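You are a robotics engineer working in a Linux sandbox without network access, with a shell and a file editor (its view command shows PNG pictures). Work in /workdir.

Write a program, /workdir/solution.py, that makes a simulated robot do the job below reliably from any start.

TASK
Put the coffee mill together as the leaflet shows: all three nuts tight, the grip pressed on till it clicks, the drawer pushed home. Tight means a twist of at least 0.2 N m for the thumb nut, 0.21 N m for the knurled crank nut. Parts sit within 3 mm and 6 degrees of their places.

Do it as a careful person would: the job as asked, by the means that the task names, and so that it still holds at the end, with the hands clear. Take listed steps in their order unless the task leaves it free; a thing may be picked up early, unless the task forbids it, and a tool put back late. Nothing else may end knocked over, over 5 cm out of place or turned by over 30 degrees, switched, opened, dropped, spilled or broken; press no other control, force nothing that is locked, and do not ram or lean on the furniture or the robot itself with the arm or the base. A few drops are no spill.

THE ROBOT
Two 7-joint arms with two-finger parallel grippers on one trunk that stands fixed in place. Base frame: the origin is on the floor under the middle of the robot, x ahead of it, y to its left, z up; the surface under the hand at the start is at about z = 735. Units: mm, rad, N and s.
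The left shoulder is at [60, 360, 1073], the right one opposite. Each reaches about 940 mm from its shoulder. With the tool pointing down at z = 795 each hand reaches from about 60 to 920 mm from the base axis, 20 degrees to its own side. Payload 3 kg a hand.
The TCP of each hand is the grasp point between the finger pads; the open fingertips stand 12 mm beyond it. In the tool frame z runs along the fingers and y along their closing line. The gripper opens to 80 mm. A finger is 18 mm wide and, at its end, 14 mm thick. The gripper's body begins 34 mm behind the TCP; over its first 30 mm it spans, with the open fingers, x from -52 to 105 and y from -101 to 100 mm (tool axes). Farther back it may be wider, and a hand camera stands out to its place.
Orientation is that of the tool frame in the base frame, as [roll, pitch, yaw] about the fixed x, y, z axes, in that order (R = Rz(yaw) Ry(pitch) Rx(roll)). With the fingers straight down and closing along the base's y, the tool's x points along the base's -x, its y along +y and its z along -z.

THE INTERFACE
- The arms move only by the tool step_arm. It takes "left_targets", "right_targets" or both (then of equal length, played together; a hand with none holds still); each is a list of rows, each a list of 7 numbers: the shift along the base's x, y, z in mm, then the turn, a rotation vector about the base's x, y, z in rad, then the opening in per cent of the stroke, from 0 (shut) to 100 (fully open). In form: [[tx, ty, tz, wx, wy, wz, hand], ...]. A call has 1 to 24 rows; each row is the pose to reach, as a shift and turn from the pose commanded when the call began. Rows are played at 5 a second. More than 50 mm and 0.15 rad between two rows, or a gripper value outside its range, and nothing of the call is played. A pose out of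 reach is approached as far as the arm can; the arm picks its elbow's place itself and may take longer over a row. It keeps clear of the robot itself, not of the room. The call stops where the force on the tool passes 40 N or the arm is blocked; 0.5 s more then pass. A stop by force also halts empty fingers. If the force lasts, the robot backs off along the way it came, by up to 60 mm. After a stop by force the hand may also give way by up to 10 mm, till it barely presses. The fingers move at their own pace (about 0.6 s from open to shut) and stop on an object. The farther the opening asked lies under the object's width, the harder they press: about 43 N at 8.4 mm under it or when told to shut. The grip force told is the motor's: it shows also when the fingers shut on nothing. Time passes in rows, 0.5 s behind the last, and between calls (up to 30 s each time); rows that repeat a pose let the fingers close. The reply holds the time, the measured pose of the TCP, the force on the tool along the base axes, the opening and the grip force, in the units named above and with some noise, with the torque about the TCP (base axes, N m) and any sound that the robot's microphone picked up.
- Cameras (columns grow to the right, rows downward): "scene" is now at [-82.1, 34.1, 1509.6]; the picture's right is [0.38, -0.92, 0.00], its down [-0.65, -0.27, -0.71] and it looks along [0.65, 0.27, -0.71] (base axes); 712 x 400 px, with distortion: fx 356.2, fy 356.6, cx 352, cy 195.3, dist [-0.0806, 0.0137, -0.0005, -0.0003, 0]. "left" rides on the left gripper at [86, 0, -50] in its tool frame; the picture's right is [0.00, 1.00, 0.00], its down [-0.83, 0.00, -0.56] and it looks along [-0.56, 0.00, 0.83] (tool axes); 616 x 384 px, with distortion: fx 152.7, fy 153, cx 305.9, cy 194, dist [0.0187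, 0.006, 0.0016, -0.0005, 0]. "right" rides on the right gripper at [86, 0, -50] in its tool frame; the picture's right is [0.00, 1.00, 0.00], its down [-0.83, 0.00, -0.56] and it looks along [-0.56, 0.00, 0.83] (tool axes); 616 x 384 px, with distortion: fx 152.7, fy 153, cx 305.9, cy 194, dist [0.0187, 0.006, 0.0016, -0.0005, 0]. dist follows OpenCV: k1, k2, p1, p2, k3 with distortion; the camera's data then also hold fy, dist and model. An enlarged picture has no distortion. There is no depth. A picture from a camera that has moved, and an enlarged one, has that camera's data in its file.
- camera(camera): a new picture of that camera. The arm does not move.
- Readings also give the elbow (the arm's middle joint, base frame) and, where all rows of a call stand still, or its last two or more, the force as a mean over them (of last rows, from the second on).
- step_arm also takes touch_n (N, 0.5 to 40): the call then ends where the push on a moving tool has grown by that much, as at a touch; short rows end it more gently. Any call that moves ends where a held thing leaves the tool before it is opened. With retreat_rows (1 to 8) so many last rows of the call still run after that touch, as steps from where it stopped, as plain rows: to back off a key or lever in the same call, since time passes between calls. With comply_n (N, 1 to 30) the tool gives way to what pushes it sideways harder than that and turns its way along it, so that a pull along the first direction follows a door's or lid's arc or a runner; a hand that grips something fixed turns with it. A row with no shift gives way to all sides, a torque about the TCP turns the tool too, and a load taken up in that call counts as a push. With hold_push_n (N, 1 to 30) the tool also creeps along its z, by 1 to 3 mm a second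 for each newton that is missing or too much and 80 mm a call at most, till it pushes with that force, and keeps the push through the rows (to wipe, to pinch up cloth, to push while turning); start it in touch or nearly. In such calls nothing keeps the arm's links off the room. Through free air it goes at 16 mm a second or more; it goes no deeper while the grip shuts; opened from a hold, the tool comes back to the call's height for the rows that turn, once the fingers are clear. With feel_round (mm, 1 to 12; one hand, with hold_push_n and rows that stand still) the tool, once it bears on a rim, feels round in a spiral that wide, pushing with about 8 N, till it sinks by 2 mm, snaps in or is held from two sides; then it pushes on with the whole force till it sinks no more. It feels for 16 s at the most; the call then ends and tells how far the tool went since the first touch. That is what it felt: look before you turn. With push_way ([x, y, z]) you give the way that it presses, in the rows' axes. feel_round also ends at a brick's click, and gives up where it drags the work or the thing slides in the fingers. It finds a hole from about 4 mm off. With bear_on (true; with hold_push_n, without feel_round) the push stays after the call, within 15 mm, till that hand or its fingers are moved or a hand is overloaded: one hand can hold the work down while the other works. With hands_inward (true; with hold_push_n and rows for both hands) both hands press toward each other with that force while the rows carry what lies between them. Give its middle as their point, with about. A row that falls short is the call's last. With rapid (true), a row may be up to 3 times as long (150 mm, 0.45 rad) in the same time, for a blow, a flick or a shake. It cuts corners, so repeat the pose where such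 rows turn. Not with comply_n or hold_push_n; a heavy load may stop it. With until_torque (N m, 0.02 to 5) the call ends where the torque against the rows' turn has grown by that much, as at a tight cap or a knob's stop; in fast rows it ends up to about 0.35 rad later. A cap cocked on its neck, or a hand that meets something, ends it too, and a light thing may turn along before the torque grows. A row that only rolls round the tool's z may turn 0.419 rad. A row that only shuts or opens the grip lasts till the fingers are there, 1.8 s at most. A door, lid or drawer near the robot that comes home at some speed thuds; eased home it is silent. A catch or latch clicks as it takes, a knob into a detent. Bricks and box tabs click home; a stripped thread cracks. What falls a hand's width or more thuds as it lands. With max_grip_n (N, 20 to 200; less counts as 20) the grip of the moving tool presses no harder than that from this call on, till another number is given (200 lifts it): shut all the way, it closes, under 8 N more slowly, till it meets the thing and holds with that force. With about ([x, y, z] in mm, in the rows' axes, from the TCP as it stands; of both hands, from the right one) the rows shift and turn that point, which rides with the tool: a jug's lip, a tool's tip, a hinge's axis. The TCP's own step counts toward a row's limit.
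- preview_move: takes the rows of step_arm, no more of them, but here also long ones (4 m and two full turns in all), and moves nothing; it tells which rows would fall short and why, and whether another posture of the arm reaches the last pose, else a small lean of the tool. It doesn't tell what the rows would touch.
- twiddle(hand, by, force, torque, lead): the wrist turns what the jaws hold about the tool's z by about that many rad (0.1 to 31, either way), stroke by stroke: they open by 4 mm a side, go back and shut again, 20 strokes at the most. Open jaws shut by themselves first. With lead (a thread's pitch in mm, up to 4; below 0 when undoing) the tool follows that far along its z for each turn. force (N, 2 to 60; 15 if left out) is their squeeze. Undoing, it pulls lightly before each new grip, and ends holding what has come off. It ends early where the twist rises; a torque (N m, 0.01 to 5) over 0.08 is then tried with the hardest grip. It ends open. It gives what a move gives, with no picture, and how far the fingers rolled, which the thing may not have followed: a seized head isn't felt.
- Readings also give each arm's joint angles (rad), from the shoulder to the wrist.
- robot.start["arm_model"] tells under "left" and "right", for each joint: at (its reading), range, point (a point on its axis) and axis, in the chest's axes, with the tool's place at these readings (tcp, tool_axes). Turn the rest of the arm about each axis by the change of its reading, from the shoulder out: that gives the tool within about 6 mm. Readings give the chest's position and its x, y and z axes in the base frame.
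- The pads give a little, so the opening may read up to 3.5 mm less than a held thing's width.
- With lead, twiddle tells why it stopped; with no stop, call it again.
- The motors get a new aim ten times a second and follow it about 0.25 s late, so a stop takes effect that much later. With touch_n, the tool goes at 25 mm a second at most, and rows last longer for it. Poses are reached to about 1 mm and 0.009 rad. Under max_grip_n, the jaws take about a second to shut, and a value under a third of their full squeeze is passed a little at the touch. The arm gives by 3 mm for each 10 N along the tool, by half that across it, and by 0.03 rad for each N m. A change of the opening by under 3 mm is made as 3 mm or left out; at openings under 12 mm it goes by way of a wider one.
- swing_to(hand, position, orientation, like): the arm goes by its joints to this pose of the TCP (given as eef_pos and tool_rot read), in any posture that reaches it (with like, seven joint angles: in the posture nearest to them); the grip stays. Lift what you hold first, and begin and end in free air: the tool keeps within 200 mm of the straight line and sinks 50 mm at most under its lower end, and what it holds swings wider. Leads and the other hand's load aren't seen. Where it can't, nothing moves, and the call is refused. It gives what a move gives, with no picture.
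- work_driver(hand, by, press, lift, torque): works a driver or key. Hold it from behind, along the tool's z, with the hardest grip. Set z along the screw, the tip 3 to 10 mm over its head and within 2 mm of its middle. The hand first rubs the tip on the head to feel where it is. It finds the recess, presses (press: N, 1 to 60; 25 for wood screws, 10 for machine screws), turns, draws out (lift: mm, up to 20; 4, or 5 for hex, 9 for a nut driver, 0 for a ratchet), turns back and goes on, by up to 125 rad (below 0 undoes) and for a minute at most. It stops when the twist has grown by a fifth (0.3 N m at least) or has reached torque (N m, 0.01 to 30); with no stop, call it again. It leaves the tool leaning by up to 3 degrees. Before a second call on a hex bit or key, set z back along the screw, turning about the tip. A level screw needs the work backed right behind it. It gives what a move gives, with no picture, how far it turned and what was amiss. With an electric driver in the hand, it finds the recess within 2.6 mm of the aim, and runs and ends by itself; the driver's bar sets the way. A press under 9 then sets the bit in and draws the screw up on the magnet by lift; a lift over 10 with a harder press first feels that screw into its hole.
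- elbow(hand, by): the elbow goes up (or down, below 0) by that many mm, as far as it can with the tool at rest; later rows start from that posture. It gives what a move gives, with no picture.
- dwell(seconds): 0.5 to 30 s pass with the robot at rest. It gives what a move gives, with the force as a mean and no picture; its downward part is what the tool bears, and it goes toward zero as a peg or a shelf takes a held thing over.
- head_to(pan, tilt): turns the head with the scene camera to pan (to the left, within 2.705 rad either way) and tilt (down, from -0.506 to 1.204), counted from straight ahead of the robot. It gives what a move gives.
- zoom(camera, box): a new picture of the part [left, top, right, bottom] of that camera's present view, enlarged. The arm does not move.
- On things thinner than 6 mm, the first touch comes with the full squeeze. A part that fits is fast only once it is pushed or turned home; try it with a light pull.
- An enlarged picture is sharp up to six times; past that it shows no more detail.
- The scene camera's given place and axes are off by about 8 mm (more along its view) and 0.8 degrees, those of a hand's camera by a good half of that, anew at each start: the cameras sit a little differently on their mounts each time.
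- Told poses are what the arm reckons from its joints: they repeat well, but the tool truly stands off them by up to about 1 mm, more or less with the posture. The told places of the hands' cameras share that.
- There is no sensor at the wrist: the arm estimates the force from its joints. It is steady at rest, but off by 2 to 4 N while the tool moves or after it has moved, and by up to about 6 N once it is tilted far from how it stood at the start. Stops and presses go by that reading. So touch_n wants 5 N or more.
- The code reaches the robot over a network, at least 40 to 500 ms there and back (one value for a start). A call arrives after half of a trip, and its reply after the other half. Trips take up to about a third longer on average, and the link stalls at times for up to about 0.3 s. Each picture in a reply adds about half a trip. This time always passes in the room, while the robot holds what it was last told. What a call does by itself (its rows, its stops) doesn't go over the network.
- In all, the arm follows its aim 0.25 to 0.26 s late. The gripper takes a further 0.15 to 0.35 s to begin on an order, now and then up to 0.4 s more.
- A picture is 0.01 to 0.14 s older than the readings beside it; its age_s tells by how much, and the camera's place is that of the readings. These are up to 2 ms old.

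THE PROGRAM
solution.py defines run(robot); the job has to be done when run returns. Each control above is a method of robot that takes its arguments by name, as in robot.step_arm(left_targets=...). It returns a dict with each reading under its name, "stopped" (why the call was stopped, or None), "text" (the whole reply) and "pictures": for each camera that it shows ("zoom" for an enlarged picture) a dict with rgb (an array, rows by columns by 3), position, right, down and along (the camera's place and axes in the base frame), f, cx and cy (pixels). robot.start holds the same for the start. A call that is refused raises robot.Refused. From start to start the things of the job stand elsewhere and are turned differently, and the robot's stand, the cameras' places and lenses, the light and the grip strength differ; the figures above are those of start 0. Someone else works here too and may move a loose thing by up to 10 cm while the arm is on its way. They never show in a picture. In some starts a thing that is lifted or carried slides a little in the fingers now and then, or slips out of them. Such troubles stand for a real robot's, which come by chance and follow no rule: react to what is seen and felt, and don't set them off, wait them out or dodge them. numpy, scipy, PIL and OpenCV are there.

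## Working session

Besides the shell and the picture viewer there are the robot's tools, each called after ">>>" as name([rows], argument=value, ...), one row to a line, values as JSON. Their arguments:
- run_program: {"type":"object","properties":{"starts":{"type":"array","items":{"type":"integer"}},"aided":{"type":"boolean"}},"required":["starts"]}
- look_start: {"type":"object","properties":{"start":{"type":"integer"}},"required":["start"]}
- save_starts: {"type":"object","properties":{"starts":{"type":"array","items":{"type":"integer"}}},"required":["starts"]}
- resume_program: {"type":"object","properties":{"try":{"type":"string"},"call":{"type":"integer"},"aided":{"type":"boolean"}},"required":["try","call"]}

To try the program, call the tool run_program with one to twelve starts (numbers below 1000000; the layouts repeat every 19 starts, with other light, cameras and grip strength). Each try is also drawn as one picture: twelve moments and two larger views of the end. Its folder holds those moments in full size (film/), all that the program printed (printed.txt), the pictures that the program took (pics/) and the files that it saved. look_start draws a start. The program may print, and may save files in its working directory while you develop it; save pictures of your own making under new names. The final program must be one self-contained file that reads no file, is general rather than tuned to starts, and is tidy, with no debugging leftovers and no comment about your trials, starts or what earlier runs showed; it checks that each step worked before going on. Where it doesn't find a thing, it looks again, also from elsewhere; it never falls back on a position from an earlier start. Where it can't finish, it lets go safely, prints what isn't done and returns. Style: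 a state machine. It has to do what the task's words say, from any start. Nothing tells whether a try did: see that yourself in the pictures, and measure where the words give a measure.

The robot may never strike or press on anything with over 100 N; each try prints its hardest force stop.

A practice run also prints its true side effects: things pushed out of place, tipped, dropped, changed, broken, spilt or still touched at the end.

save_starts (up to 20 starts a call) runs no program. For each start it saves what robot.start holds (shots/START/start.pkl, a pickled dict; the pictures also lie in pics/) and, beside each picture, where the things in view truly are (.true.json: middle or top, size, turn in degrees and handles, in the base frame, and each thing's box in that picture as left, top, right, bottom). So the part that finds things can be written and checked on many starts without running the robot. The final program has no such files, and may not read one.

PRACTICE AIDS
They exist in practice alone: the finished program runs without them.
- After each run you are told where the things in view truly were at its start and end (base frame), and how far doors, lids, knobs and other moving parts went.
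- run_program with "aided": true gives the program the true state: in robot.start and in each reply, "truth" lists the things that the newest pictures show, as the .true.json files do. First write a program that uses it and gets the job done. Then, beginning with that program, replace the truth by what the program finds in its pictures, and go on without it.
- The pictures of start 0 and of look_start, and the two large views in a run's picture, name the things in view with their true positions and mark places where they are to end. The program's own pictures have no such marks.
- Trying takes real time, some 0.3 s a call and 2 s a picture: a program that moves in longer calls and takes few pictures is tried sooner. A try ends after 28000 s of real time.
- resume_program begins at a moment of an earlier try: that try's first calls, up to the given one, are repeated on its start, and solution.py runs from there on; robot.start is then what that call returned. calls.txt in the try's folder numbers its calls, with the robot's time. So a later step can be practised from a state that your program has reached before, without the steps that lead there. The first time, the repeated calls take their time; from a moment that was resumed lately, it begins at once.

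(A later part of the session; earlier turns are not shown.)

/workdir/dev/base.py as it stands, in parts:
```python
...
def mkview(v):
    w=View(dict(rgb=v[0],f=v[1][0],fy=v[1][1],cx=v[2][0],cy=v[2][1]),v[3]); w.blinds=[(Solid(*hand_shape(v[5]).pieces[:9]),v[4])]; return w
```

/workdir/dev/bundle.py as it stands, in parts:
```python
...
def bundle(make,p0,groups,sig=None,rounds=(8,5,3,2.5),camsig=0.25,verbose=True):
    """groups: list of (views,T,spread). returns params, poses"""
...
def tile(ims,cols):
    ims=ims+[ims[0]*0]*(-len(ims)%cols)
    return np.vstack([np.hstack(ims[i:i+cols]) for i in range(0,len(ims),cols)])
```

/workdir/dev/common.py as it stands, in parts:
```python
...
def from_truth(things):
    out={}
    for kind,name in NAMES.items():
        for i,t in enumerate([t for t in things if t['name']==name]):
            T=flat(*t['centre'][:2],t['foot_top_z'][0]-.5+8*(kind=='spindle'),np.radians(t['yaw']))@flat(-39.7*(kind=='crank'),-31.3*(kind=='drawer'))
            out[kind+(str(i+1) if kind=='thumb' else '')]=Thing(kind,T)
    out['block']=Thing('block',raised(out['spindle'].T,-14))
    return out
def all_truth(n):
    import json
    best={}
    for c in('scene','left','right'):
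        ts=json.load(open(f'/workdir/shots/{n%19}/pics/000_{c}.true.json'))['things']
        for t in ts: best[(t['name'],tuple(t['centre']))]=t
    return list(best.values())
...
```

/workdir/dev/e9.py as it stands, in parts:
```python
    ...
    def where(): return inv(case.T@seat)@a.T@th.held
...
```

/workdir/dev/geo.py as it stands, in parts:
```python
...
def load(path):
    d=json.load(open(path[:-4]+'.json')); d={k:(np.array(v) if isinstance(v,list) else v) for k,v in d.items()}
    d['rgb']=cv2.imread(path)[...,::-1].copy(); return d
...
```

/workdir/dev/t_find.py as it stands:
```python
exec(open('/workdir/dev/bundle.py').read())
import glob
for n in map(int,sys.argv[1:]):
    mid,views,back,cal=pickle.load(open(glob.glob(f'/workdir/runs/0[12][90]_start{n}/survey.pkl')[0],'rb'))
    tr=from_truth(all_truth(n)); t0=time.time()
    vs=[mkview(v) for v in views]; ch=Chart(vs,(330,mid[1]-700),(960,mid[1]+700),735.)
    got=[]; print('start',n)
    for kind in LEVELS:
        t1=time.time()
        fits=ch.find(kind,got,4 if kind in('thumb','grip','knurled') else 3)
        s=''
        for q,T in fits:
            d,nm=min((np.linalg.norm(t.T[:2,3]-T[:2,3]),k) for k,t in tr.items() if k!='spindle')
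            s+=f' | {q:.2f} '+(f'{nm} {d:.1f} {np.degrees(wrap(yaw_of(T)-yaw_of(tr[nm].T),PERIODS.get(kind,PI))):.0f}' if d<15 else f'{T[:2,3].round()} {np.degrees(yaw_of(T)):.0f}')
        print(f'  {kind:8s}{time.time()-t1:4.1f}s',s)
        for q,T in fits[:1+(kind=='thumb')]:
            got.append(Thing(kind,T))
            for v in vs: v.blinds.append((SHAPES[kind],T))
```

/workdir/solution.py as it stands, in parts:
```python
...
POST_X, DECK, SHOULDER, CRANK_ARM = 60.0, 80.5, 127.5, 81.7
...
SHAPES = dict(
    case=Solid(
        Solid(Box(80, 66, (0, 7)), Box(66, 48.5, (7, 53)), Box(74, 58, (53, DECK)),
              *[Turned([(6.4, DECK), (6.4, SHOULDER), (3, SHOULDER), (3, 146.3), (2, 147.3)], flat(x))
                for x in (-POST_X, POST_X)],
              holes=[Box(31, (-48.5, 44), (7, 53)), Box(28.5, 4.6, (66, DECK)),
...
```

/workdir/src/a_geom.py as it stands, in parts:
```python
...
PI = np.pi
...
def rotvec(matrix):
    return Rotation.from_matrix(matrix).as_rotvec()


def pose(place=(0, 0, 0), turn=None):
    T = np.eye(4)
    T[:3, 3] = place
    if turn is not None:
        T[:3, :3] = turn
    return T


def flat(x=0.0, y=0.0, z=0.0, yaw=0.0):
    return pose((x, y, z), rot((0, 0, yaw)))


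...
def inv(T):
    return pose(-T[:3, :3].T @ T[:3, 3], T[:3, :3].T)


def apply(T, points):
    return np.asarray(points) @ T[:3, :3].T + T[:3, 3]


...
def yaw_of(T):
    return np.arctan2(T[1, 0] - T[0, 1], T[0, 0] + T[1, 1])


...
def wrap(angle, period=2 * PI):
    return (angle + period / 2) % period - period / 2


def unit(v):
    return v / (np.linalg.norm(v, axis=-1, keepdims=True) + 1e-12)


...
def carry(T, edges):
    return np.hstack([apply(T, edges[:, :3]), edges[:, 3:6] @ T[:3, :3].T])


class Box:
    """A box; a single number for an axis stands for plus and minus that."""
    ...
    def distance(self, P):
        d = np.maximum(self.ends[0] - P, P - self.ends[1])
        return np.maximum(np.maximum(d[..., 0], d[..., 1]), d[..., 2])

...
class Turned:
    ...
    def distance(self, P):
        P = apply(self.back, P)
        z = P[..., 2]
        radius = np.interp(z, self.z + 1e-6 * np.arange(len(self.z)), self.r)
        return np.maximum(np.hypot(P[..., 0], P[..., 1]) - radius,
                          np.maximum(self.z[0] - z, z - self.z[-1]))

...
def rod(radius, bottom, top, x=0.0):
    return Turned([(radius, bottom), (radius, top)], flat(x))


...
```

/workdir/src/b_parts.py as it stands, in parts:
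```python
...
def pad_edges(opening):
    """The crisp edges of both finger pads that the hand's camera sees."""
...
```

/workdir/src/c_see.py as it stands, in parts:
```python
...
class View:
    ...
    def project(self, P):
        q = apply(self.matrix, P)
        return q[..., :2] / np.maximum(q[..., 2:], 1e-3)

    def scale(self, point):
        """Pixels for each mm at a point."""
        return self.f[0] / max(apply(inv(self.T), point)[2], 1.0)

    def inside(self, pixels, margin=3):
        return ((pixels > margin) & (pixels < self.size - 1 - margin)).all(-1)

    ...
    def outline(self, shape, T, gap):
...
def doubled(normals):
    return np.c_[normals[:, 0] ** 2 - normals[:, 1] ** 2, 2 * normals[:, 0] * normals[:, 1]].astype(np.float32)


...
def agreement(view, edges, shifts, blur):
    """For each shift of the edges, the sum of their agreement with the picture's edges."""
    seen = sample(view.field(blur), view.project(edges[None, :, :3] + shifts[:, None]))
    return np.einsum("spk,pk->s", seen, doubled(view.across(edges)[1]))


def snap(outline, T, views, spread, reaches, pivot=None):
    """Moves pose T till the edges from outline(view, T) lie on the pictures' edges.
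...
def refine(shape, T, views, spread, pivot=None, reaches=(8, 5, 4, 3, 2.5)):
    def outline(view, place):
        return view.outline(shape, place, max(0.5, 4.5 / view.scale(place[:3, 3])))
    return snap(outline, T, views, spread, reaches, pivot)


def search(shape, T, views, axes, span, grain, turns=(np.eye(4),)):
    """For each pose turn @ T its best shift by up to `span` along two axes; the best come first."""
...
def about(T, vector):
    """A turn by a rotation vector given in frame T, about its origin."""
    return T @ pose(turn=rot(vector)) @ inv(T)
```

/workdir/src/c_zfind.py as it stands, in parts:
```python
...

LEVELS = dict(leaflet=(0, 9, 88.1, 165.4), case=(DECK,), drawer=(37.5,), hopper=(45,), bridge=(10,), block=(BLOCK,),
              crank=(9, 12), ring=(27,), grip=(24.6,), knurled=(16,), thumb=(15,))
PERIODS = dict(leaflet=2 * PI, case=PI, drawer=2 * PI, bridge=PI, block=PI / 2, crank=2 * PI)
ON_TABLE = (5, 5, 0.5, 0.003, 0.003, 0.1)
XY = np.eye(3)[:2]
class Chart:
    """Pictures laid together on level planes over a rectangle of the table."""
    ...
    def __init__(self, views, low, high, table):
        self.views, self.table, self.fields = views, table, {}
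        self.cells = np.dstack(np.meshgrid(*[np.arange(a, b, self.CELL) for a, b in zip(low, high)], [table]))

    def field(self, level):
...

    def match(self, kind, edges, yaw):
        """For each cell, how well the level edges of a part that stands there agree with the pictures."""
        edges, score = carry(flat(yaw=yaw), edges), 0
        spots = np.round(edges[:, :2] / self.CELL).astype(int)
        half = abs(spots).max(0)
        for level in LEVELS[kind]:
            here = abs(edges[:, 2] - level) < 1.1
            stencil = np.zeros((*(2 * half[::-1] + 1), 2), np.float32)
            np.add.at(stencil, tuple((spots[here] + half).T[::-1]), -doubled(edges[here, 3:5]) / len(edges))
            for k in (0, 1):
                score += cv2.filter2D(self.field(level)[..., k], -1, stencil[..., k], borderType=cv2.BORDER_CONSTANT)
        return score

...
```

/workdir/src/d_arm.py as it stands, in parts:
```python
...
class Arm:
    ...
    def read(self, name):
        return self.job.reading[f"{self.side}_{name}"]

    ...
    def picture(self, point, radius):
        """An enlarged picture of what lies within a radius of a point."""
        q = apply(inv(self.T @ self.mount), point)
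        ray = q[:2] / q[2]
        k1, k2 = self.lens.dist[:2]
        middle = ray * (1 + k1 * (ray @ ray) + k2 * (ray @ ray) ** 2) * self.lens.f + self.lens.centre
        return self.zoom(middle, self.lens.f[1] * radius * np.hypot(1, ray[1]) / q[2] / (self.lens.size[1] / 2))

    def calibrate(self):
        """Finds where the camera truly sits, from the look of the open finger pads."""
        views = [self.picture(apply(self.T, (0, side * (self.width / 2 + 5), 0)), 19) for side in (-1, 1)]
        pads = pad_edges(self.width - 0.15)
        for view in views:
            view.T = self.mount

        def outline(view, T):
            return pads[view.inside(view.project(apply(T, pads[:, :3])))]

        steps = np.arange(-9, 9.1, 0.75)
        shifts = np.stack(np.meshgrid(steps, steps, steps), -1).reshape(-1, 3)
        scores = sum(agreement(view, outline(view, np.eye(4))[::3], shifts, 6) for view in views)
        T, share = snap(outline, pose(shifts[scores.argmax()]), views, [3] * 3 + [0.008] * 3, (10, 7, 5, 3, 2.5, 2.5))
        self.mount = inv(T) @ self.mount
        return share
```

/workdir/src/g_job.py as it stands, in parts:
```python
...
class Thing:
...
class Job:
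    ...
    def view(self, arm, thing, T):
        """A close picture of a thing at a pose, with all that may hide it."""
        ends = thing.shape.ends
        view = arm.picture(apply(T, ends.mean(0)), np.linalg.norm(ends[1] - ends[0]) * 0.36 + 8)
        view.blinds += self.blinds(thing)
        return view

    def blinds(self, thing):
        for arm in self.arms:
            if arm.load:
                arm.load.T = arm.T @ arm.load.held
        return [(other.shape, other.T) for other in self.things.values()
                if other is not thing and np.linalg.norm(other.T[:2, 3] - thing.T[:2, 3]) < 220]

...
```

View /tmp/m.png

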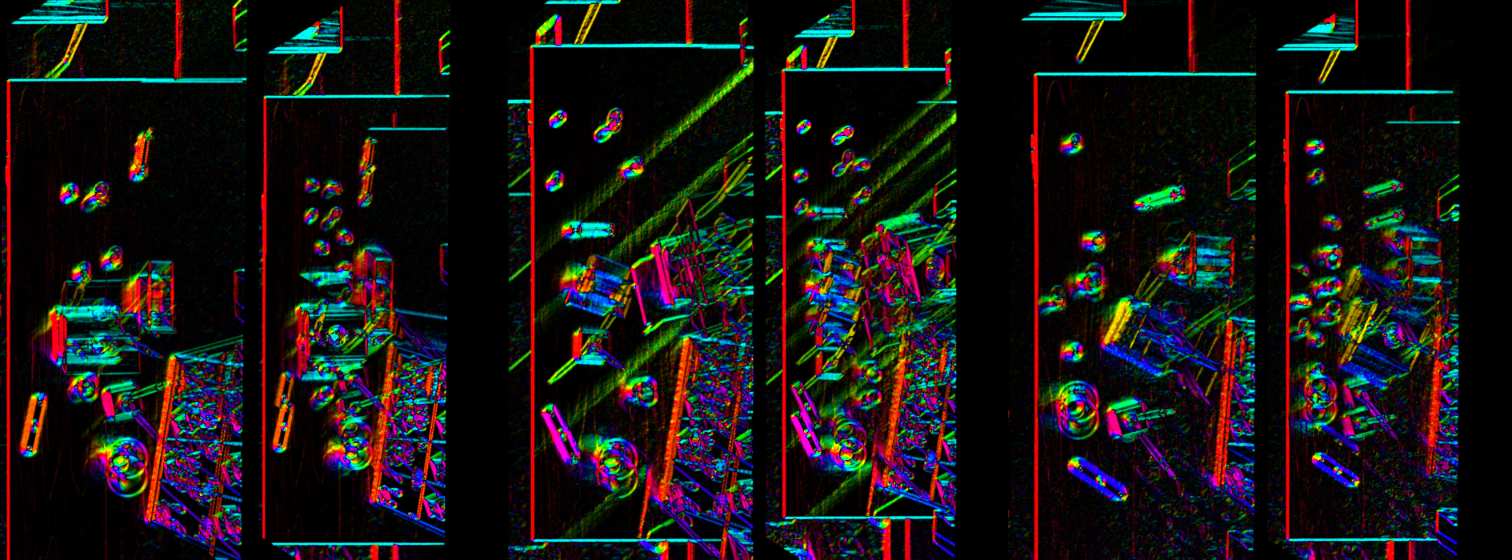

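```bash
cd /workdir && python3 - <<'E'
p='/workdir/src/c_zfind.py'; s=open(p).read()
s=s.replace('''LEVELS = dict(leaflet=(0, 9, 88.1, 165.4), case=(DECK,), drawer=(37.5,), hopper=(45,), bridge=(10,), block=(BLOCK,),
              crank=(9, 12), ring=(27,), grip=(24.6,), knurled=(16,), thumb=(15,))''','''LEVELS = dict(leaflet=(0, 88), case=(DECK,), drawer=(37.5,), hopper=(45,), bridge=(10,), block=(BLOCK,),
              crank=(10,), ring=(27,), thumb=(BLOCK,), grip=(24.6,), knurled=(16,))''')
old=s[s.index("    def match("):]
s=s.replace(old,'''    def match(self, edges, level):
        """For each cell, how well the edges at one level of a part that stands there agree with the pictures."""
        edges = edges[abs(edges[:, 2] - level) < 2.3]
        spots = np.round(edges[:, :2] / self.CELL).astype(int)
        half = abs(spots).max(0)
        stencil = np.zeros((*(2 * half[::-1] + 1), 2), np.float32)
        np.add.at(stencil, tuple((spots + half).T[::-1]), -doubled(edges[:, 3:5]) / len(edges))
        return sum(cv2.filter2D(self.field(level)[..., k], -1, stencil[..., k], borderType=cv2.BORDER_CONSTANT) for k in (0, 1))

    def guesses(self, kind, others, count):
        """The likeliest poses of a part, away from the other things."""
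        shape = SHAPES[kind]
        edges = shape.outline(np.array([0, 0, 1e4]), 1.0)
        edges = edges[abs(edges[:, 5]) < 0.1]
        yaws = np.arange(0, PERIODS.get(kind, 1e-3), 3.6 / abs(shape.ends[:, :2]).max())
        best, turn = np.full(self.cells.shape[:2], -1.0), np.zeros(self.cells.shape[:2])
        for yaw in yaws[np.sin(yaws) < -0.6] if kind == "leaflet" else yaws:
            score = np.prod([self.match(carry(flat(yaw=yaw), edges), level).clip(0) for level in LEVELS[kind]], 0)
            turn, best = np.where(score > best, yaw, turn), np.maximum(best, score)
        for other in others:
            footprint = Box(*other.shape.ends.T[:2], 1e4) if other.kind in PERIODS else rod(other.shape.ends[1, 0], -1e4, 1e4)
            best[footprint.distance(apply(inv(other.T), self.cells)) < 6] = -1
        found = []
        for _ in range(count):
            at = np.unravel_index(best.argmax(), best.shape)
            found.append(flat(*self.cells[at], turn[at]))
            best[np.linalg.norm(self.cells - self.cells[at], axis=2) < 6 + 0.6 * shape.ends[1, 0]] = -1
        return found

    def find(self, kind, others, count=3):
        """Fits of a part at its likeliest places, as (score, pose), the best first."""
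        shape, fits = SHAPES[kind], []
        for T in self.guesses(kind, others, count):
            corners = apply(T, [(x, y, 0) for x in shape.ends[:, 0] for y in shape.ends[:, 1]] + [(0, 0, 0)])
            views = [view for view in self.views if view.inside(view.project(corners)).any()]
            if kind == "leaflet":
                T = search(shape, T, views, T[:3, :2].T * [[1], [0.1]], 70, 3)[0]
            turns = [about(T, (0, 0, a)) for a in np.arange(0, PI, 0.13)] if kind == "ring" else [np.eye(4)]
            T, share = refine(shape, search(shape, T, views, XY, 3, 1, turns)[0], views, ON_TABLE, reaches=(4, 3, 2.5))
            fits.append((likeness(shape, T, views), T, share))
        return sorted(fits, key=lambda fit: -fit[0])


def likeness(shape, T, views):
    """The mean agreement of a part's outline with the pictures' edges."""
    outlines = [(view, carry(T, view.outline(shape, T, 2.0))) for view in views]
    total = sum(agreement(view, E, np.zeros((1, 3)), 1)[0] for view, E in outlines if len(E))
    return total / (10 + sum(len(E) for _, E in outlines))
''')
open(p,'w').write(s)
p='/workdir/dev/t_find.py'; s=open(p).read()
s=s.replace("for q,T in fits:","for q,T,sh in fits:").replace("{q:.2f} ","{q:.2f}/{sh:.2f} ").replace("for q,T in fits[","for q,T,sh in fits[")
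open(p,'w').write(s)
E
(python3 dev/t_find.py 0 2 > /tmp/a.txt & python3 dev/t_find.py 1 4 > /tmp/b.txt; wait); cat /tmp/a.txt /tmp/b.txt
```

```text
start 0
  leaflet  4.0s  | 0.59/0.77 [733. 729.] -81 | 0.54/0.72 [715. 825.] -81 | 0.12/0.15 [348. 751.] -89
  case     3.7s  | 0.63/0.79 case 1.3 -0 | 0.12/0.15 [ 438. -188.] 1 | 0.12/0.24 [ 482. -311.] -0
  drawer   3.2s  | 0.57/0.69 drawer 0.5 0 | 0.46/0.58 [701. 324.] 1 | 0.18/0.17 [ 382. -151.] -0
  hopper   0.9s  | 0.81/0.93 hopper 1.4 58 | 0.13/0.33 [755. 578.] 0 | 0.13/0.20 [507. 588.] -0
  bridge   1.8s  | 0.80/0.96 bridge 1.2 -0 | 0.43/0.53 [402. 754.] 102 | 0.35/0.42 [428. 632.] 102
  block    0.7s  | 0.64/0.95 block 1.1 0 | 0.33/0.40 [ 386. -127.] -0 | 0.29/0.44 [ 554. -347.] -1
  crank    2.7s  | 0.51/0.74 crank 1.5 -1 | 0.28/0.35 [473. 545.] -91 | 0.22/0.46 [ 580. -312.] 180
  ring     3.1s  | 0.66/0.87 ring 1.1 1 | 0.10/0.44 [741. 640.] 74 | 0.08/0.30 [ 567. -317.] 159
  thumb    0.7s  | 0.71/0.87 thumb2 1.1 45 | 0.70/0.82 thumb1 0.5 81 | 0.31/0.56 knurled 1.7 -50 | 0.31/0.48 grip 3.4 -9
  grip     0.5s  | 0.50/0.59 grip 0.4 -9 | 0.18/0.17 [ 368. -141.] 0 | 0.05/0.38 [725. 742.] -0 | 0.05/0.30 [ 568. -322.] -0
  knurled  0.6s  | 0.52/0.62 knurled 0.6 -50 | 0.29/0.49 [ 909. -335.] 0 | 0.21/0.31 [ 365. -147.] 0 | 0.14/0.42 [ 575. -326.] -0
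start 2
  leaflet  4.0s  | 0.58/0.75 [733. 680.] -97 | 0.48/0.69 [741. 778.] -97 | 0.34/0.52 [722. 580.] -97
  case     4.1s  | 0.49/0.65 case 0.6 -0 | 0.17/0.18 [ 420. -117.] 89 | 0.10/0.27 [ 483. -394.] -0
  drawer   3.4s  | 0.74/0.85 drawer 0.4 0 | 0.52/0.62 [433. 316.] -3 | 0.26/0.23 [380. 315.] -1
  hopper   0.7s  | 0.80/0.90 hopper 1.4 17 | 0.29/0.65 [ 463. -458.] -0 | 0.16/0.49 [ 531. -454.] -0
  bridge   2.0s  | 0.75/0.78 bridge 0.7 -0 | 0.36/0.62 [ 446. -446.] 178 | 0.24/0.33 [363. 376.] 90
  block    0.7s  | 0.69/0.79 block 1.3 -0 | 0.33/0.39 [ 391. -178.] -0 | 0.29/0.43 [ 555. -424.] -2
  crank    2.8s  | 0.50/0.68 crank 2.2 -1 | 0.40/0.62 [ 405. -451.] 0 | 0.25/0.57 [ 528. -450.] -180
  ring     2.4s  | 0.64/0.90 ring 0.2 0 | 0.26/0.60 [ 495. -458.] 149 | 0.13/0.28 [388. 368.] 38
  thumb    0.4s  | 0.47/0.67 thumb2 1.6 -59 | 0.44/0.75 [ 506. -463.] 0 | 0.43/0.62 thumb1 4.2 -51 | 0.28/0.43 grip 6.2 -73
  grip     0.4s  | 0.40/0.57 grip 4.9 -73 | 0.23/0.51 [ 461. -457.] -0 | 0.16/0.62 [ 474. -450.] 0 | 0.10/0.61 [ 491. -450.] -0
  knurled  0.5s  | 0.32/0.55 knurled 0.3 -21 | 0.32/0.47 thumb1 1.0 -51 | 0.22/0.63 [ 465. -461.] 0 | 0.22/0.20 [ 369. -199.] -0
start 1
  leaflet  4.0s  | 0.59/0.77 [755. 664.] -81 | 0.50/0.66 [739. 764.] -81 | 0.11/0.14 [400. 683.] -90
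  case     3.8s  | 0.56/0.69 case 1.5 -0 | 0.14/0.16 [ 473. -157.] -0 | 0.13/0.15 [474. 857.] -0
  drawer   3.7s  | 0.62/0.77 drawer 0.7 1 | 0.48/0.63 [617. 352.] 109 | 0.21/0.26 [727. 942.] 0
  hopper   0.7s  | 0.76/0.77 hopper 1.5 -13 | 0.13/0.32 [634. 584.] 0 | 0.10/0.21 [733. 980.] 0
  bridge   2.0s  | 0.69/0.79 bridge 0.8 -0 | 0.31/0.38 [446. 641.] 63 | 0.29/0.43 [501. 755.] 64
  block    0.8s  | 0.56/0.76 block 1.1 -0 | 0.46/0.53 [ 434. -225.] -0 | 0.44/0.51 [434. 923.] -0
  crank    2.8s  | 0.65/0.89 crank 0.8 -1 | 0.17/0.29 [507. 530.] -87 | 0.11/0.19 [ 627. -375.] 180
  ring     2.0s  | 0.68/0.75 ring 1.5 2 | 0.19/0.23 thumb2 13.3 6 | 0.15/0.35 [ 436. -272.] 37
  thumb    0.3s  | 0.70/0.83 thumb2 1.8 44 | 0.67/0.73 thumb1 0.5 16 | 0.42/0.54 [457. -79.] 0 | 0.28/0.44 [698. 970.] -0
  grip     0.4s  | 0.49/0.65 grip 1.8 -71 | 0.27/0.35 [ 384. -140.] -0 | 0.20/0.44 [685. 959.] 0 | 0.14/0.37 [ 446. -287.] 0
  knurled  0.5s  | 0.48/0.65 knurled 0.8 15 | 0.27/0.32 [ 385. -138.] 0 | 0.25/0.58 [698. 969.] -0 | 0.13/0.33 [ 446. -292.] -0
start 4
  leaflet  4.5s  | 0.14/0.15 [398. 545.] -90 | 0.14/0.20 [398. 394.] -90 | 0.13/0.17 [399. 650.] -90
  case     4.1s  | 0.55/0.73 case 1.4 -0 | 0.12/0.18 [ 454. -154.] 90 | 0.11/0.11 [ 479. -286.] -0
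  drawer   3.2s  | 0.58/0.80 drawer 0.9 0 | 0.43/0.58 [846. 210.] 93 | 0.29/0.33 [ 424. -250.] -0
  hopper   0.5s  | 0.13/0.09 [ 697. -291.] -0 | 0.11/0.06 [ 440. -204.] -0 | 0.09/0.11 [440. 888.] 0
  bridge   1.7s  | 0.39/0.43 [ 407. -193.] 90 | 0.32/0.46 [724.  38.] 163 | 0.00/0.04 [605. 780.] 35
  block    0.7s  | 0.46/0.50 [ 431. -227.] -0 | 0.31/1.00 block 2.2 2 | 0.28/0.34 [ 579. -443.] 0
  crank    2.9s  | 0.58/0.74 crank 2.6 0 | 0.35/0.56 [647.  61.] -17 | 0.15/0.32 [ 604. -406.] 179
  ring     4.8s  | 0.63/0.74 ring 0.8 1 | 0.15/0.23 thumb2 10.5 -4 | 0.14/0.26 [ 590. -409.] 164
  thumb    0.4s  | 0.62/0.71 thumb2 1.1 87 | 0.27/0.41 knurled 9.6 -86 | 0.00/0.00 block 7.2 -74 | 0.00/0.00 [599. 770.] 0
  grip     0.4s  | 0.63/0.82 grip 0.6 -82 | 0.16/0.45 [891. 429.] 0 | 0.09/0.18 [ 594. -404.] 0 | 0.00/0.00 [591. 766.] 0
  knurled  0.4s  | 0.18/0.39 [875. 570.] 0 | 0.00/0.00 block 7.2 -74 | 0.00/0.00 [597. 768.] 0 | 0.00/0.00 [597. 574.] 0
```

```bash
cd /workdir && cat > /tmp/t.py <<'E'
exec(open('/workdir/dev/bundle.py').read())
import glob
def cal(views,width,span=9,step=.75):
    pads = pad_edges(width - 0.15)
    def outline(view, T): return pads[view.inside(view.project(apply(T, pads[:, :3])))]
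    steps = np.arange(-span, span+.1, step)
    shifts = np.stack(np.meshgrid(steps, steps, steps), -1).reshape(-1, 3)
    scores = sum(agreement(view, outline(view, np.eye(4))[::3], shifts, 6) for view in views)
    return shifts[scores.argmax()],snap(outline, pose(shifts[scores.argmax()]), views, [3] * 3 + [0.008] * 3, (10, 7, 5, 3, 2.5, 2.5)),pads
for n in range(19):
    mid,views,back,c=pickle.load(open(glob.glob(f'/workdir/runs/0[12][90]_start{n}/survey.pkl')[0],'rb'))
    for k in(0,2):
        vs=[mkview(v) for v in c[k:k+2]]
        s0,(T,q),pads=cal(vs,c[k][5]); print(n,k,s0,T[:3,3].round(1),np.degrees(rotvec(T[:3,:3])).round(1),round(q,2))
        if n==2 and k==0:
            ims=[]
            for v in vs:
                im=v.rgb[...,::-1].copy()
                for u in v.project(apply(T,pads[:,:3])): cv2.circle(im,(int(u[0]),int(u[1])),1,(255,0,255),-1)
                ims.append(im)
            cv2.imwrite('/tmp/m.png',tile(ims,2))
E
python3 /tmp/t.py | awk '{printf "%s%s", $0, (NR%2?"   ":"\n")}'
```

```text
0 0 [ 5.25  0.75 -5.25] [ 5.2  1.2 -5.4] [-0.2 -0.   0.4] 0.93   0 2 [-5.25  0.75 -2.25] [-5.6  1.1 -1.9] [-0.  -0.1  0.4] 0.97
1 0 [ 0.    6.75 -3.  ] [ 0.5  6.8 -3.2] [-0.  -0.2  0. ] 0.91   1 2 [ 2.25 -1.5   2.25] [ 2.2 -1.6  2.6] [-0.1  0.   0.3] 0.99
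2 0 [-1.5  -6.75  9.  ] [-2.  -6.5  8.8] [-0.3 -0.1  0.4] 0.42   2 2 [-3.   -2.25  3.  ] [-2.8 -2.   2.6] [-0.3 -0.   0.3] 0.96
3 0 [-3.    5.25  6.  ] [-2.9  5.2  5.8] [-0.3 -0.2 -0.2] 0.98   3 2 [-0.75  1.5   0.  ] [-1.   1.4  0.3] [-0.2  0.3 -0.1] 0.98
4 0 [ 0.    3.75 -5.25] [-0.2  3.4 -4.8] [-0.4 -0.2  0.1] 0.87   4 2 [-1.5  -2.25  4.5 ] [-1.6 -2.   4.6] [ 0.1 -0.1  0.5] 0.95
5 0 [ 4.5 -1.5  0. ] [ 4.7 -1.4 -0.3] [ 0.  -0.4 -0.3] 0.88   5 2 [ 3.75  6.75 -2.25] [ 3.6  6.7 -2. ] [ 0.   0.3 -0. ] 0.96
6 0 [ 4.5   1.5  -0.75] [ 4.2  1.4 -0.5] [-0.2 -0.2 -0.1] 0.92   6 2 [-3.75  0.    2.25] [-3.8 -0.4  2.6] [-0.  -0.2 -0.1] 0.92
7 0 [6.75 3.   0.  ] [6.8 2.9 0.1] [ 0.5 -0.1 -0.1] 0.97   7 2 [ 0.75 -2.25 -0.75] [ 0.6 -2.5 -0.3] [0.6 0.3 0.1] 0.97
8 0 [-3.   -3.75  0.75] [-3.2 -3.8  0.8] [ 0.2 -0.4  0.2] 0.89   8 2 [ 8.25  1.5  -6.75] [ 8.7  1.7 -6.9] [ 0.2 -0.1 -0. ] 0.98
9 0 [ 0.    3.75 -1.5 ] [-0.   3.5 -1.5] [-0.3 -0.4  0.2] 0.93   9 2 [-3.   -0.75  3.75] [-2.6 -0.6  3.5] [0. 0. 0.] 0.97
10 0 [-2.25 -2.25 -1.5 ] [-2.5 -2.4 -1.4] [-0.2 -0.6 -0. ] 0.92   10 2 [ 6.75 -3.75 -4.5 ] [ 6.5 -3.8 -4.2] [-0.3 -0.4 -0.1] 0.94
11 0 [ 1.5  -4.5  -0.75] [ 1.3 -4.4 -0.5] [-0.3  0.  -0.2] 0.92   11 2 [-2.25  2.25  3.  ] [-2.3  2.4  3.3] [-0.7  0.1  0.4] 0.96
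12 0 [ 2.25 -2.25 -6.75] [ 2.7 -2.1 -7. ] [ 0.1 -0.6 -0.4] 0.87   12 2 [ 2.25 -0.75  4.5 ] [ 2.  -0.7  4.9] [0.2 0.1 0.1] 0.98
13 0 [ 1.5   0.75 -9.  ] [ 1.9  0.4 -9.8] [ 0.1  0.3 -0.1] 0.87   13 2 [ 0.    3.   -0.75] [ 0.5  3.3 -1.1] [-0.1  0.1  0.3] 0.98
14 0 [ 3.   -5.25 -3.75] [ 2.5 -5.3 -3.6] [-0.  -0.4  0. ] 0.95   14 2 [-3.    0.    2.25] [-3.1 -0.2  2.7] [ 0.4 -0.4  0.3] 0.94
15 0 [ 3.  -3.   1.5] [ 2.8 -2.8  1.9] [ 0.3 -0.2 -0.3] 0.93   15 2 [ 4.5  -3.75  0.75] [ 4.2 -3.7  1.2] [-0.3 -0.1  0.4] 0.98
16 0 [ 0.75 -1.5   0.  ] [ 0.9 -1.5 -0.1] [-0.2  0.2  0.2] 0.98   16 2 [-3.75  2.25 -3.75] [-3.3  2.2 -4. ] [-0.  -0.2  0.2] 0.98
17 0 [ 0.75 -1.5   0.  ] [ 0.9 -1.5 -0.1] [ 0.3 -0.   0.3] 0.98   17 2 [ 6.75 -2.25 -7.5 ] [ 6.7 -2.3 -7.2] [0.  0.1 0.2] 0.86
18 0 [-4.5   0.75  0.75] [-4.2  0.8  0.6] [ 0.  -0.2 -0.4] 0.95   18 2 [-1.5   2.25  1.5 ] [-1.9  2.1  1.6] [ 0.4 -0.2  0.1] 0.98
```

View /tmp/m.png

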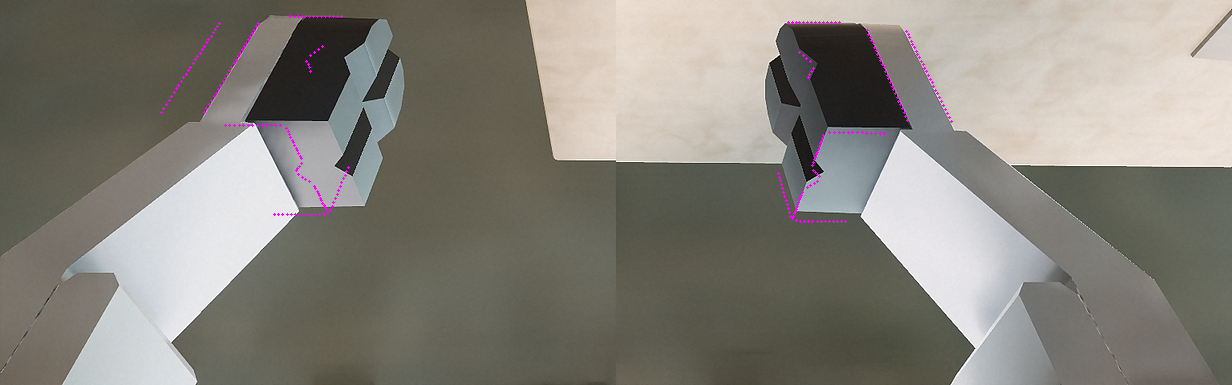

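```bash
cd /workdir && python3 - <<'E'
p='/workdir/src/d_arm.py'; s=open(p).read()
old=s[s.index("    def calibrate(self):"):]
s=s.replace(old,'''    def calibrate(self):
        """Finds where the camera truly sits, from the look of the open finger pads."""
        pads = pad_edges(self.width - 0.15)

        def outline(view, T):
            return pads[view.inside(view.project(apply(T, pads[:, :3])))]

        for radius, span in ((30, 18), (19, 6)):
            views = [self.picture(apply(self.T, (0, side * (self.width / 2 + 5), 0)), radius) for side in (-1, 1)]
            for view in views:
                view.T = self.mount
            steps = np.linspace(-span, span, 25)
            shifts = np.stack(np.meshgrid(steps, steps, steps), -1).reshape(-1, 3)
            scores = sum(agreement(view, outline(view, np.eye(4))[::3], shifts, 6) for view in views)
            T, share = snap(outline, pose(shifts[scores.argmax()]), views, [3] * 3 + [0.008] * 3, (10, 7, 5, 3, 2.5, 2.5))
            if share > 0.6:
                self.mount = inv(T) @ self.mount
        return share > 0.6
''')
open(p,'w').write(s)
p='/workdir/src/c_zfind.py'; s=open(p).read()
s=s.replace('''        self.views, self.table, self.fields = views, table, {}
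        self.cells = np.dstack(np.meshgrid(*[np.arange(a, b, self.CELL) for a, b in zip(low, high)], [table]))
''','''        self.views, self.fields = views, {}
        self.cells = np.dstack(np.meshgrid(*[np.arange(a, b, self.CELL) for a, b in zip(low, high)], [table]))
        self.allowed = np.ones(self.cells.shape[:2], bool)

    def table_top(self):
        """The corners of the largest plain area, which is the table's top."""
        seen = np.any([view.inside(view.project(self.cells), 12) for view in self.views], 0)
        plain = (np.linalg.norm(self.field(0), axis=2) < 0.35) & seen
        _, labels, sizes, _ = cv2.connectedComponentsWithStats(cv2.erode(plain.astype(np.uint8), np.ones((5, 5))))
        return cv2.convexHull(self.cells[labels == 1 + sizes[1:, -1].argmax()][:, :2].astype(np.float32))[:, 0]
''')
s=s.replace("        best, turn = np.full(self.cells.shape[:2], -1.0), np.zeros(self.cells.shape[:2])\n","        best, turn = np.zeros((2, *self.allowed.shape))\n")
s=s.replace("        for other in others:\n","        best[~self.allowed] = -1\n        for other in others:\n")
s=s.replace("fits.append((likeness(shape, T, views), T, share))","fits.append((likeness(shape, T, views), T))")
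s=s.replace('''def likeness(shape, T, views):
    """The mean agreement of a part's outline with the pictures' edges."""
    outlines = [(view, carry(T, view.outline(shape, T, 2.0))) for view in views]
    total = sum(agreement(view, E, np.zeros((1, 3)), 1)[0] for view, E in outlines if len(E))
    return total / (10 + sum(len(E) for _, E in outlines))
''','''def likeness(shape, T, views, region=None):
    """The mean agreement of a part's outline, or of what lies in a region of it, with the pictures' edges."""
    total, count = 0, 10
    for view in views:
        E = view.outline(shape, T, 2.0)
        E = E if region is None else E[region.distance(E[:, :3]) < 0]
        if len(E):
            total, count = total + agreement(view, carry(T, E), np.zeros((1, 3)), 1)[0], count + len(E)
    return total / count


def inside_by(corners, P):
    """How far points lie inside a convex polygon."""
    along = unit(np.roll(corners, -1, 0) - corners)
    inward = np.c_[-along[:, 1], along[:, 0]]
    inward *= np.sign(((corners.mean(0) - corners) * inward).sum(1))[:, None]
    return (P[..., :2] @ inward.T - (corners * inward).sum(1)).min(-1)
''')
open(p,'w').write(s)
E
cat > dev/t_find.py <<'E'
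exec(open('/workdir/dev/bundle.py').read())
import glob
for n in map(int,sys.argv[1:]):
    mid,views,back,cal=pickle.load(open(glob.glob(f'/workdir/runs/0[12][90]_start{n}/survey.pkl')[0],'rb'))
    tr=from_truth(all_truth(n)); t0=time.time()
    vs=[mkview(v) for v in views]; ch=Chart(vs,(330,mid[1]-700),(960,mid[1]+700),735.)
    top=ch.table_top(); ch.allowed=inside_by(top,ch.cells)>8
    wide=Chart([mkview(v) for v in back],(500,mid[1]-700),(1010,mid[1]+800),735.)
    got=[]; s=f'{n} top {top.min(0).round()} {top.max(0).round()}'
    for kind in LEVELS:
        fits=(wide if kind=='leaflet' else ch).find(kind,got,3 if kind=='thumb' else 2)
        k=1+(kind=='thumb')
        s+=f' {kind[:2]}'
        for q,T in fits[:k]:
            d,nm=min((np.linalg.norm(t.T[:2,3]-T[:2,3]),k) for k,t in tr.items() if k!='spindle')
            e=abs(np.degrees(wrap(yaw_of(T)-yaw_of(tr[nm].T),PERIODS.get(kind,PI)))) if kind in PERIODS or kind=='ring' else 0
            s+=f' {q*100:.0f}'+('' if d<3 and nm.startswith(kind) and e<4 else f'({T[0,3]:.0f},{T[1,3]:.0f},{np.degrees(yaw_of(T)):.0f})')
            if kind=='case':
                m=[likeness(SHAPES['case'],T@flat(yaw=a),vs,Box(32,(-49,0),(7.5,52))) for a in (0,PI)]
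                if abs(wrap(yaw_of(T)-yaw_of(tr['case'].T)))>1: m=m[::-1]
                T2,_=refine(SHAPES['case'],T,vs,(5,5,10,.003,.003,.1),reaches=(4,3,2.5))
                s+=f'[front {m[0]:.2f} back {m[1]:.2f} z {T2[2,3]:.1f}]'
            got.append(Thing(kind,T))
            for v in vs: v.blinds.append((SHAPES[kind],T))
        s+=f'/{fits[k][0]*100:.0f}'
    pickle.dump(({t.kind+str(i):t.T for i,t in enumerate(got)},top),open(f'/workdir/dev/found{n}.pkl','wb'))
    print(s,f'{time.time()-t0:.0f}s',flush=True)
E
export OMP_NUM_THREADS=1 OPENBLAS_NUM_THREADS=1; (python3 dev/t_find.py 0 1 2 3 4 5 6 7 8 9 > /tmp/a.txt & python3 dev/t_find.py 10 11 12 13 14 15 16 17 18 > /tmp/b.txt; wait); cat /tmp/a.txt /tmp/b.txt
```

```text
0 top [ 358. -162.] [ 920. 1030.] le 48(733,727,-81)/41 ca 63[front -0.18 back -0.14 z 734.7]/6 dr 57/46 ho 81/13 br 80/35 bl 64/33 cr 51/28 ri 66/9 th 71 70/31 gr 50/18 kn 52/21 24s
1 top [ 408. -261.] [928. 959.] le 48(756,662,-80)/28 ca 56[front 0.25 back 0.00 z 734.4]/14 dr 62/48 ho 76/13 br 69/31 bl 56/46 cr 65/17 ri 68/19 th 70 67/42 gr 49/19 kn 48/34 23s
2 top [ 360. -217.] [926. 923.] le 47(733,680,-97)/30 ca 49[front 0.06 back -0.04 z 734.0]/17 dr 74/52 ho 80/10 br 75/33 bl 69/33 cr 50/17 ri 64/13 th 47 43(586,60,0)/28 gr 40(462,82,0)/18 kn 32/22 23s
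3 top [ 358. -211.] [926. 917.] le 47(786,686,-93)/31 ca 58[front 0.08 back -0.08 z 733.1]/15 dr 68/51 ho 85/10 br 87/37 bl 67/31 cr 54/22 ri 68/12 th 76 72/36 gr 56/31 kn 59/20 22s
4 top [ 406. -261.] [924. 945.] le 41(870,552,-85)/35 ca 59[front -0.04 back -0.14 z 733.1]/12 dr 58/43 ho 85/11 br 79/32 bl 67/44 cr 58/35 ri 66/15 th 72 62/27 gr 62/17 kn 53/25 25s
5 top [ 406. -260.] [928. 962.] le 42(835,581,-93)/17 ca 54[front 0.02 back 0.00 z 734.0]/14 dr 65/58 ho 86/12 br 79/31 bl 66/46 cr 54/25 ri 74/15 th 69 67/34 gr 52/37 kn 55(723,-79,-0)/21 23s
6 top [ 358. -212.] [ 920. 1016.] le 43(805,671,-91)/38 ca 51[front -0.15 back -0.10 z 734.4]/12 dr 54/39 ho 74/9 br 85/40 bl 63/34 cr 47/31 ri 66/20 th 65 54/25 gr 45/33 kn 57/23 23s
7 top [ 358. -212.] [ 934. 1014.] le 48(749,717,-90)/42 ca 53[front -0.12 back -0.13 z 734.2]/12 dr 56/40 ho 83/17 br 77/42 bl 49/34 cr 59/36 ri 66/21 th 67 50/28 gr 49/39 kn 53/31 23s
8 top [ 360. -211.] [922. 987.] le 50(835,639,-89)/40 ca 69[front 0.21 back -0.17 z 735.2]/13 dr 65/49 ho 81/13 br 82/28 bl 59/34 cr 56/32 ri 62/15 th 72 58/24 gr 49/25 kn 55/23 22s
9 top [ 408. -262.] [926. 962.] le 45(871,592,-88)/35 ca 55[front -0.04 back -0.14 z 734.2]/15 dr 52/40 ho 73/9 br 76/36 bl 55/45 cr 45/21 ri 66/17 th 51 45/37 gr 44(686,-1,0)/40 kn 29(673,-111,-0)/25 23s
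10 top [ 456. -262.] [916. 886.] le 12(841,672,-142)/9 ca 38(695,344,13)[front -0.02 back -0.08 z 734.3]/9 dr 51/38 ho 64(683,667,0)/10 br 62(538,494,61)/32 bl 28(488,-229,0)/28 cr 35/21 ri 52/10 th 43 29(541,75,0)/29 gr 38/20 kn 28(794,46,0)/21 24s
11 top [ 408. -260.] [936. 962.] le 46(843,559,-81)/25 ca 65[front -0.15 back -0.15 z 733.5]/13 dr 61/43 ho 75/12 br 66/28 bl 62/46 cr 35(434,758,-83)/24 ri 62/16 th 65 58/29 gr 62/13 kn 42/25 25s
12 top [ 408. -261.] [934. 965.] le 46(811,545,-97)/35 ca 63[front 0.17 back 0.00 z 733.7]/14 dr 64/45 ho 81/18 br 88/45 bl 70/45 cr 53/31 ri 61/20 th 74 72/28 gr 49/21 kn 54/28 23s
13 top [ 358. -111.] [ 922. 1035.] le 42(725,830,-97)/35 ca 57[front -0.01 back 0.00 z 734.1]/13 dr 70/51 ho 88/10 br 74/31 bl 61/33 cr 56/34 ri 69/18 th 77 72/24 gr 61/27 kn 63/22 23s
14 top [ 360. -212.] [ 920. 1012.] le 48(837,637,-91)/31 ca 58[front -0.06 back -0.11 z 734.4]/18 dr 67/52 ho 82/7 br 80/32 bl 34(389,-174,0)/34 cr 59/38 ri 65/20 th 49 37(636,547,0)/29 gr 63/33 kn 59/22 23s
15 top [ 410. -261.] [934. 963.] le 40(787,525,-93)/30 ca 60[front -0.13 back -0.10 z 733.8]/15 dr 70/48 ho 81/15 br 74/26 bl 68/45 cr 54/22 ri 68/17 th 67 66/45 gr 32(803,-24,0)/3 kn 35(660,-83,0)/31 23s
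16 top [ 408. -162.] [ 924. 1052.] le 54(688,794,-86)/43 ca 58[front 0.13 back -0.09 z 735.2]/13 dr 63/40 ho 80/13 br 80/39 bl 70/44 cr 54/30 ri 75/19 th 68 67/24 gr 47/20 kn 30/24 23s
17 top [  406. -1016.] [922. 162.] le 41(862,-278,-94)/29 ca 40(667,-122,164)[front -0.03 back 0.00 z 733.7]/18 dr 48(821,-567,173)/40 ho 71/8 br 64(541,16,0)/41 bl 45(714,-345,35)/45 cr 49(744,-453,-95)/29 ri 51(515,-174,173)/14 th 53(605,-786,0) 53/26 gr 58(561,-650,0)/34 kn 57/17 23s
18 top [ 408. -262.] [920. 878.] le 47(812,655,-95)/31 ca 56[front -0.04 back 0.09 z 734.4]/15 dr 73/49 ho 80/9 br 85/40 bl 79/44 cr 63/15 ri 69/14 th 67 65/24 gr 70/22 kn 58/24 24s
```

```bash
cd /workdir && cat > /tmp/t.py <<'E'
exec(open('/workdir/dev/bundle.py').read())
import glob
rows=[]
for n in (0,9,10,11,14,15,17,6):
    mid,views,back,c=pickle.load(open(glob.glob(f'/workdir/runs/0[12][90]_start{n}/survey.pkl')[0],'rb'))
    vs=[mkview(v) for v in views]; tr=from_truth(all_truth(n)); ims=[]
    for k in('thumb1','thumb2','knurled','grip','crank','block','ring','case'):
        t=tr[k]; P=apply(t.T,t.shape.ends.mean(0))
        if k=='case': P=apply(t.T,(0,-48,30))
        cand=sorted([v for v in vs if v.inside(v.project(P),8)],key=lambda v:np.linalg.norm(v.T[:3,3]-P))
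        if k=='case': cand=sorted(cand,key=lambda v:unit(v.T[:3,3]-P)@t.T[:3,1])
        if not cand: ims.append(np.zeros((130,170,3),np.uint8)); continue
        v=cand[0]; u=v.project(P); s=1.7/v.scale(P)*(1.6 if k in('thumb1','thumb2','knurled','grip') else .85)
        M=np.array([[s,0,85-s*u[0]],[0,s,65-s*u[1]]]); im=cv2.warpAffine(v.rgb[...,::-1].copy(),M,(170,130),flags=cv2.INTER_CUBIC)
        cv2.putText(im,f'{n} {k} {len(cand)}',(2,12),0,.4,(0,0,255)); ims.append(im)
    rows+=ims
cv2.imwrite('/tmp/m.png',tile(rows,8))
E
python3 /tmp/t.py
```

```text
(no output)
```

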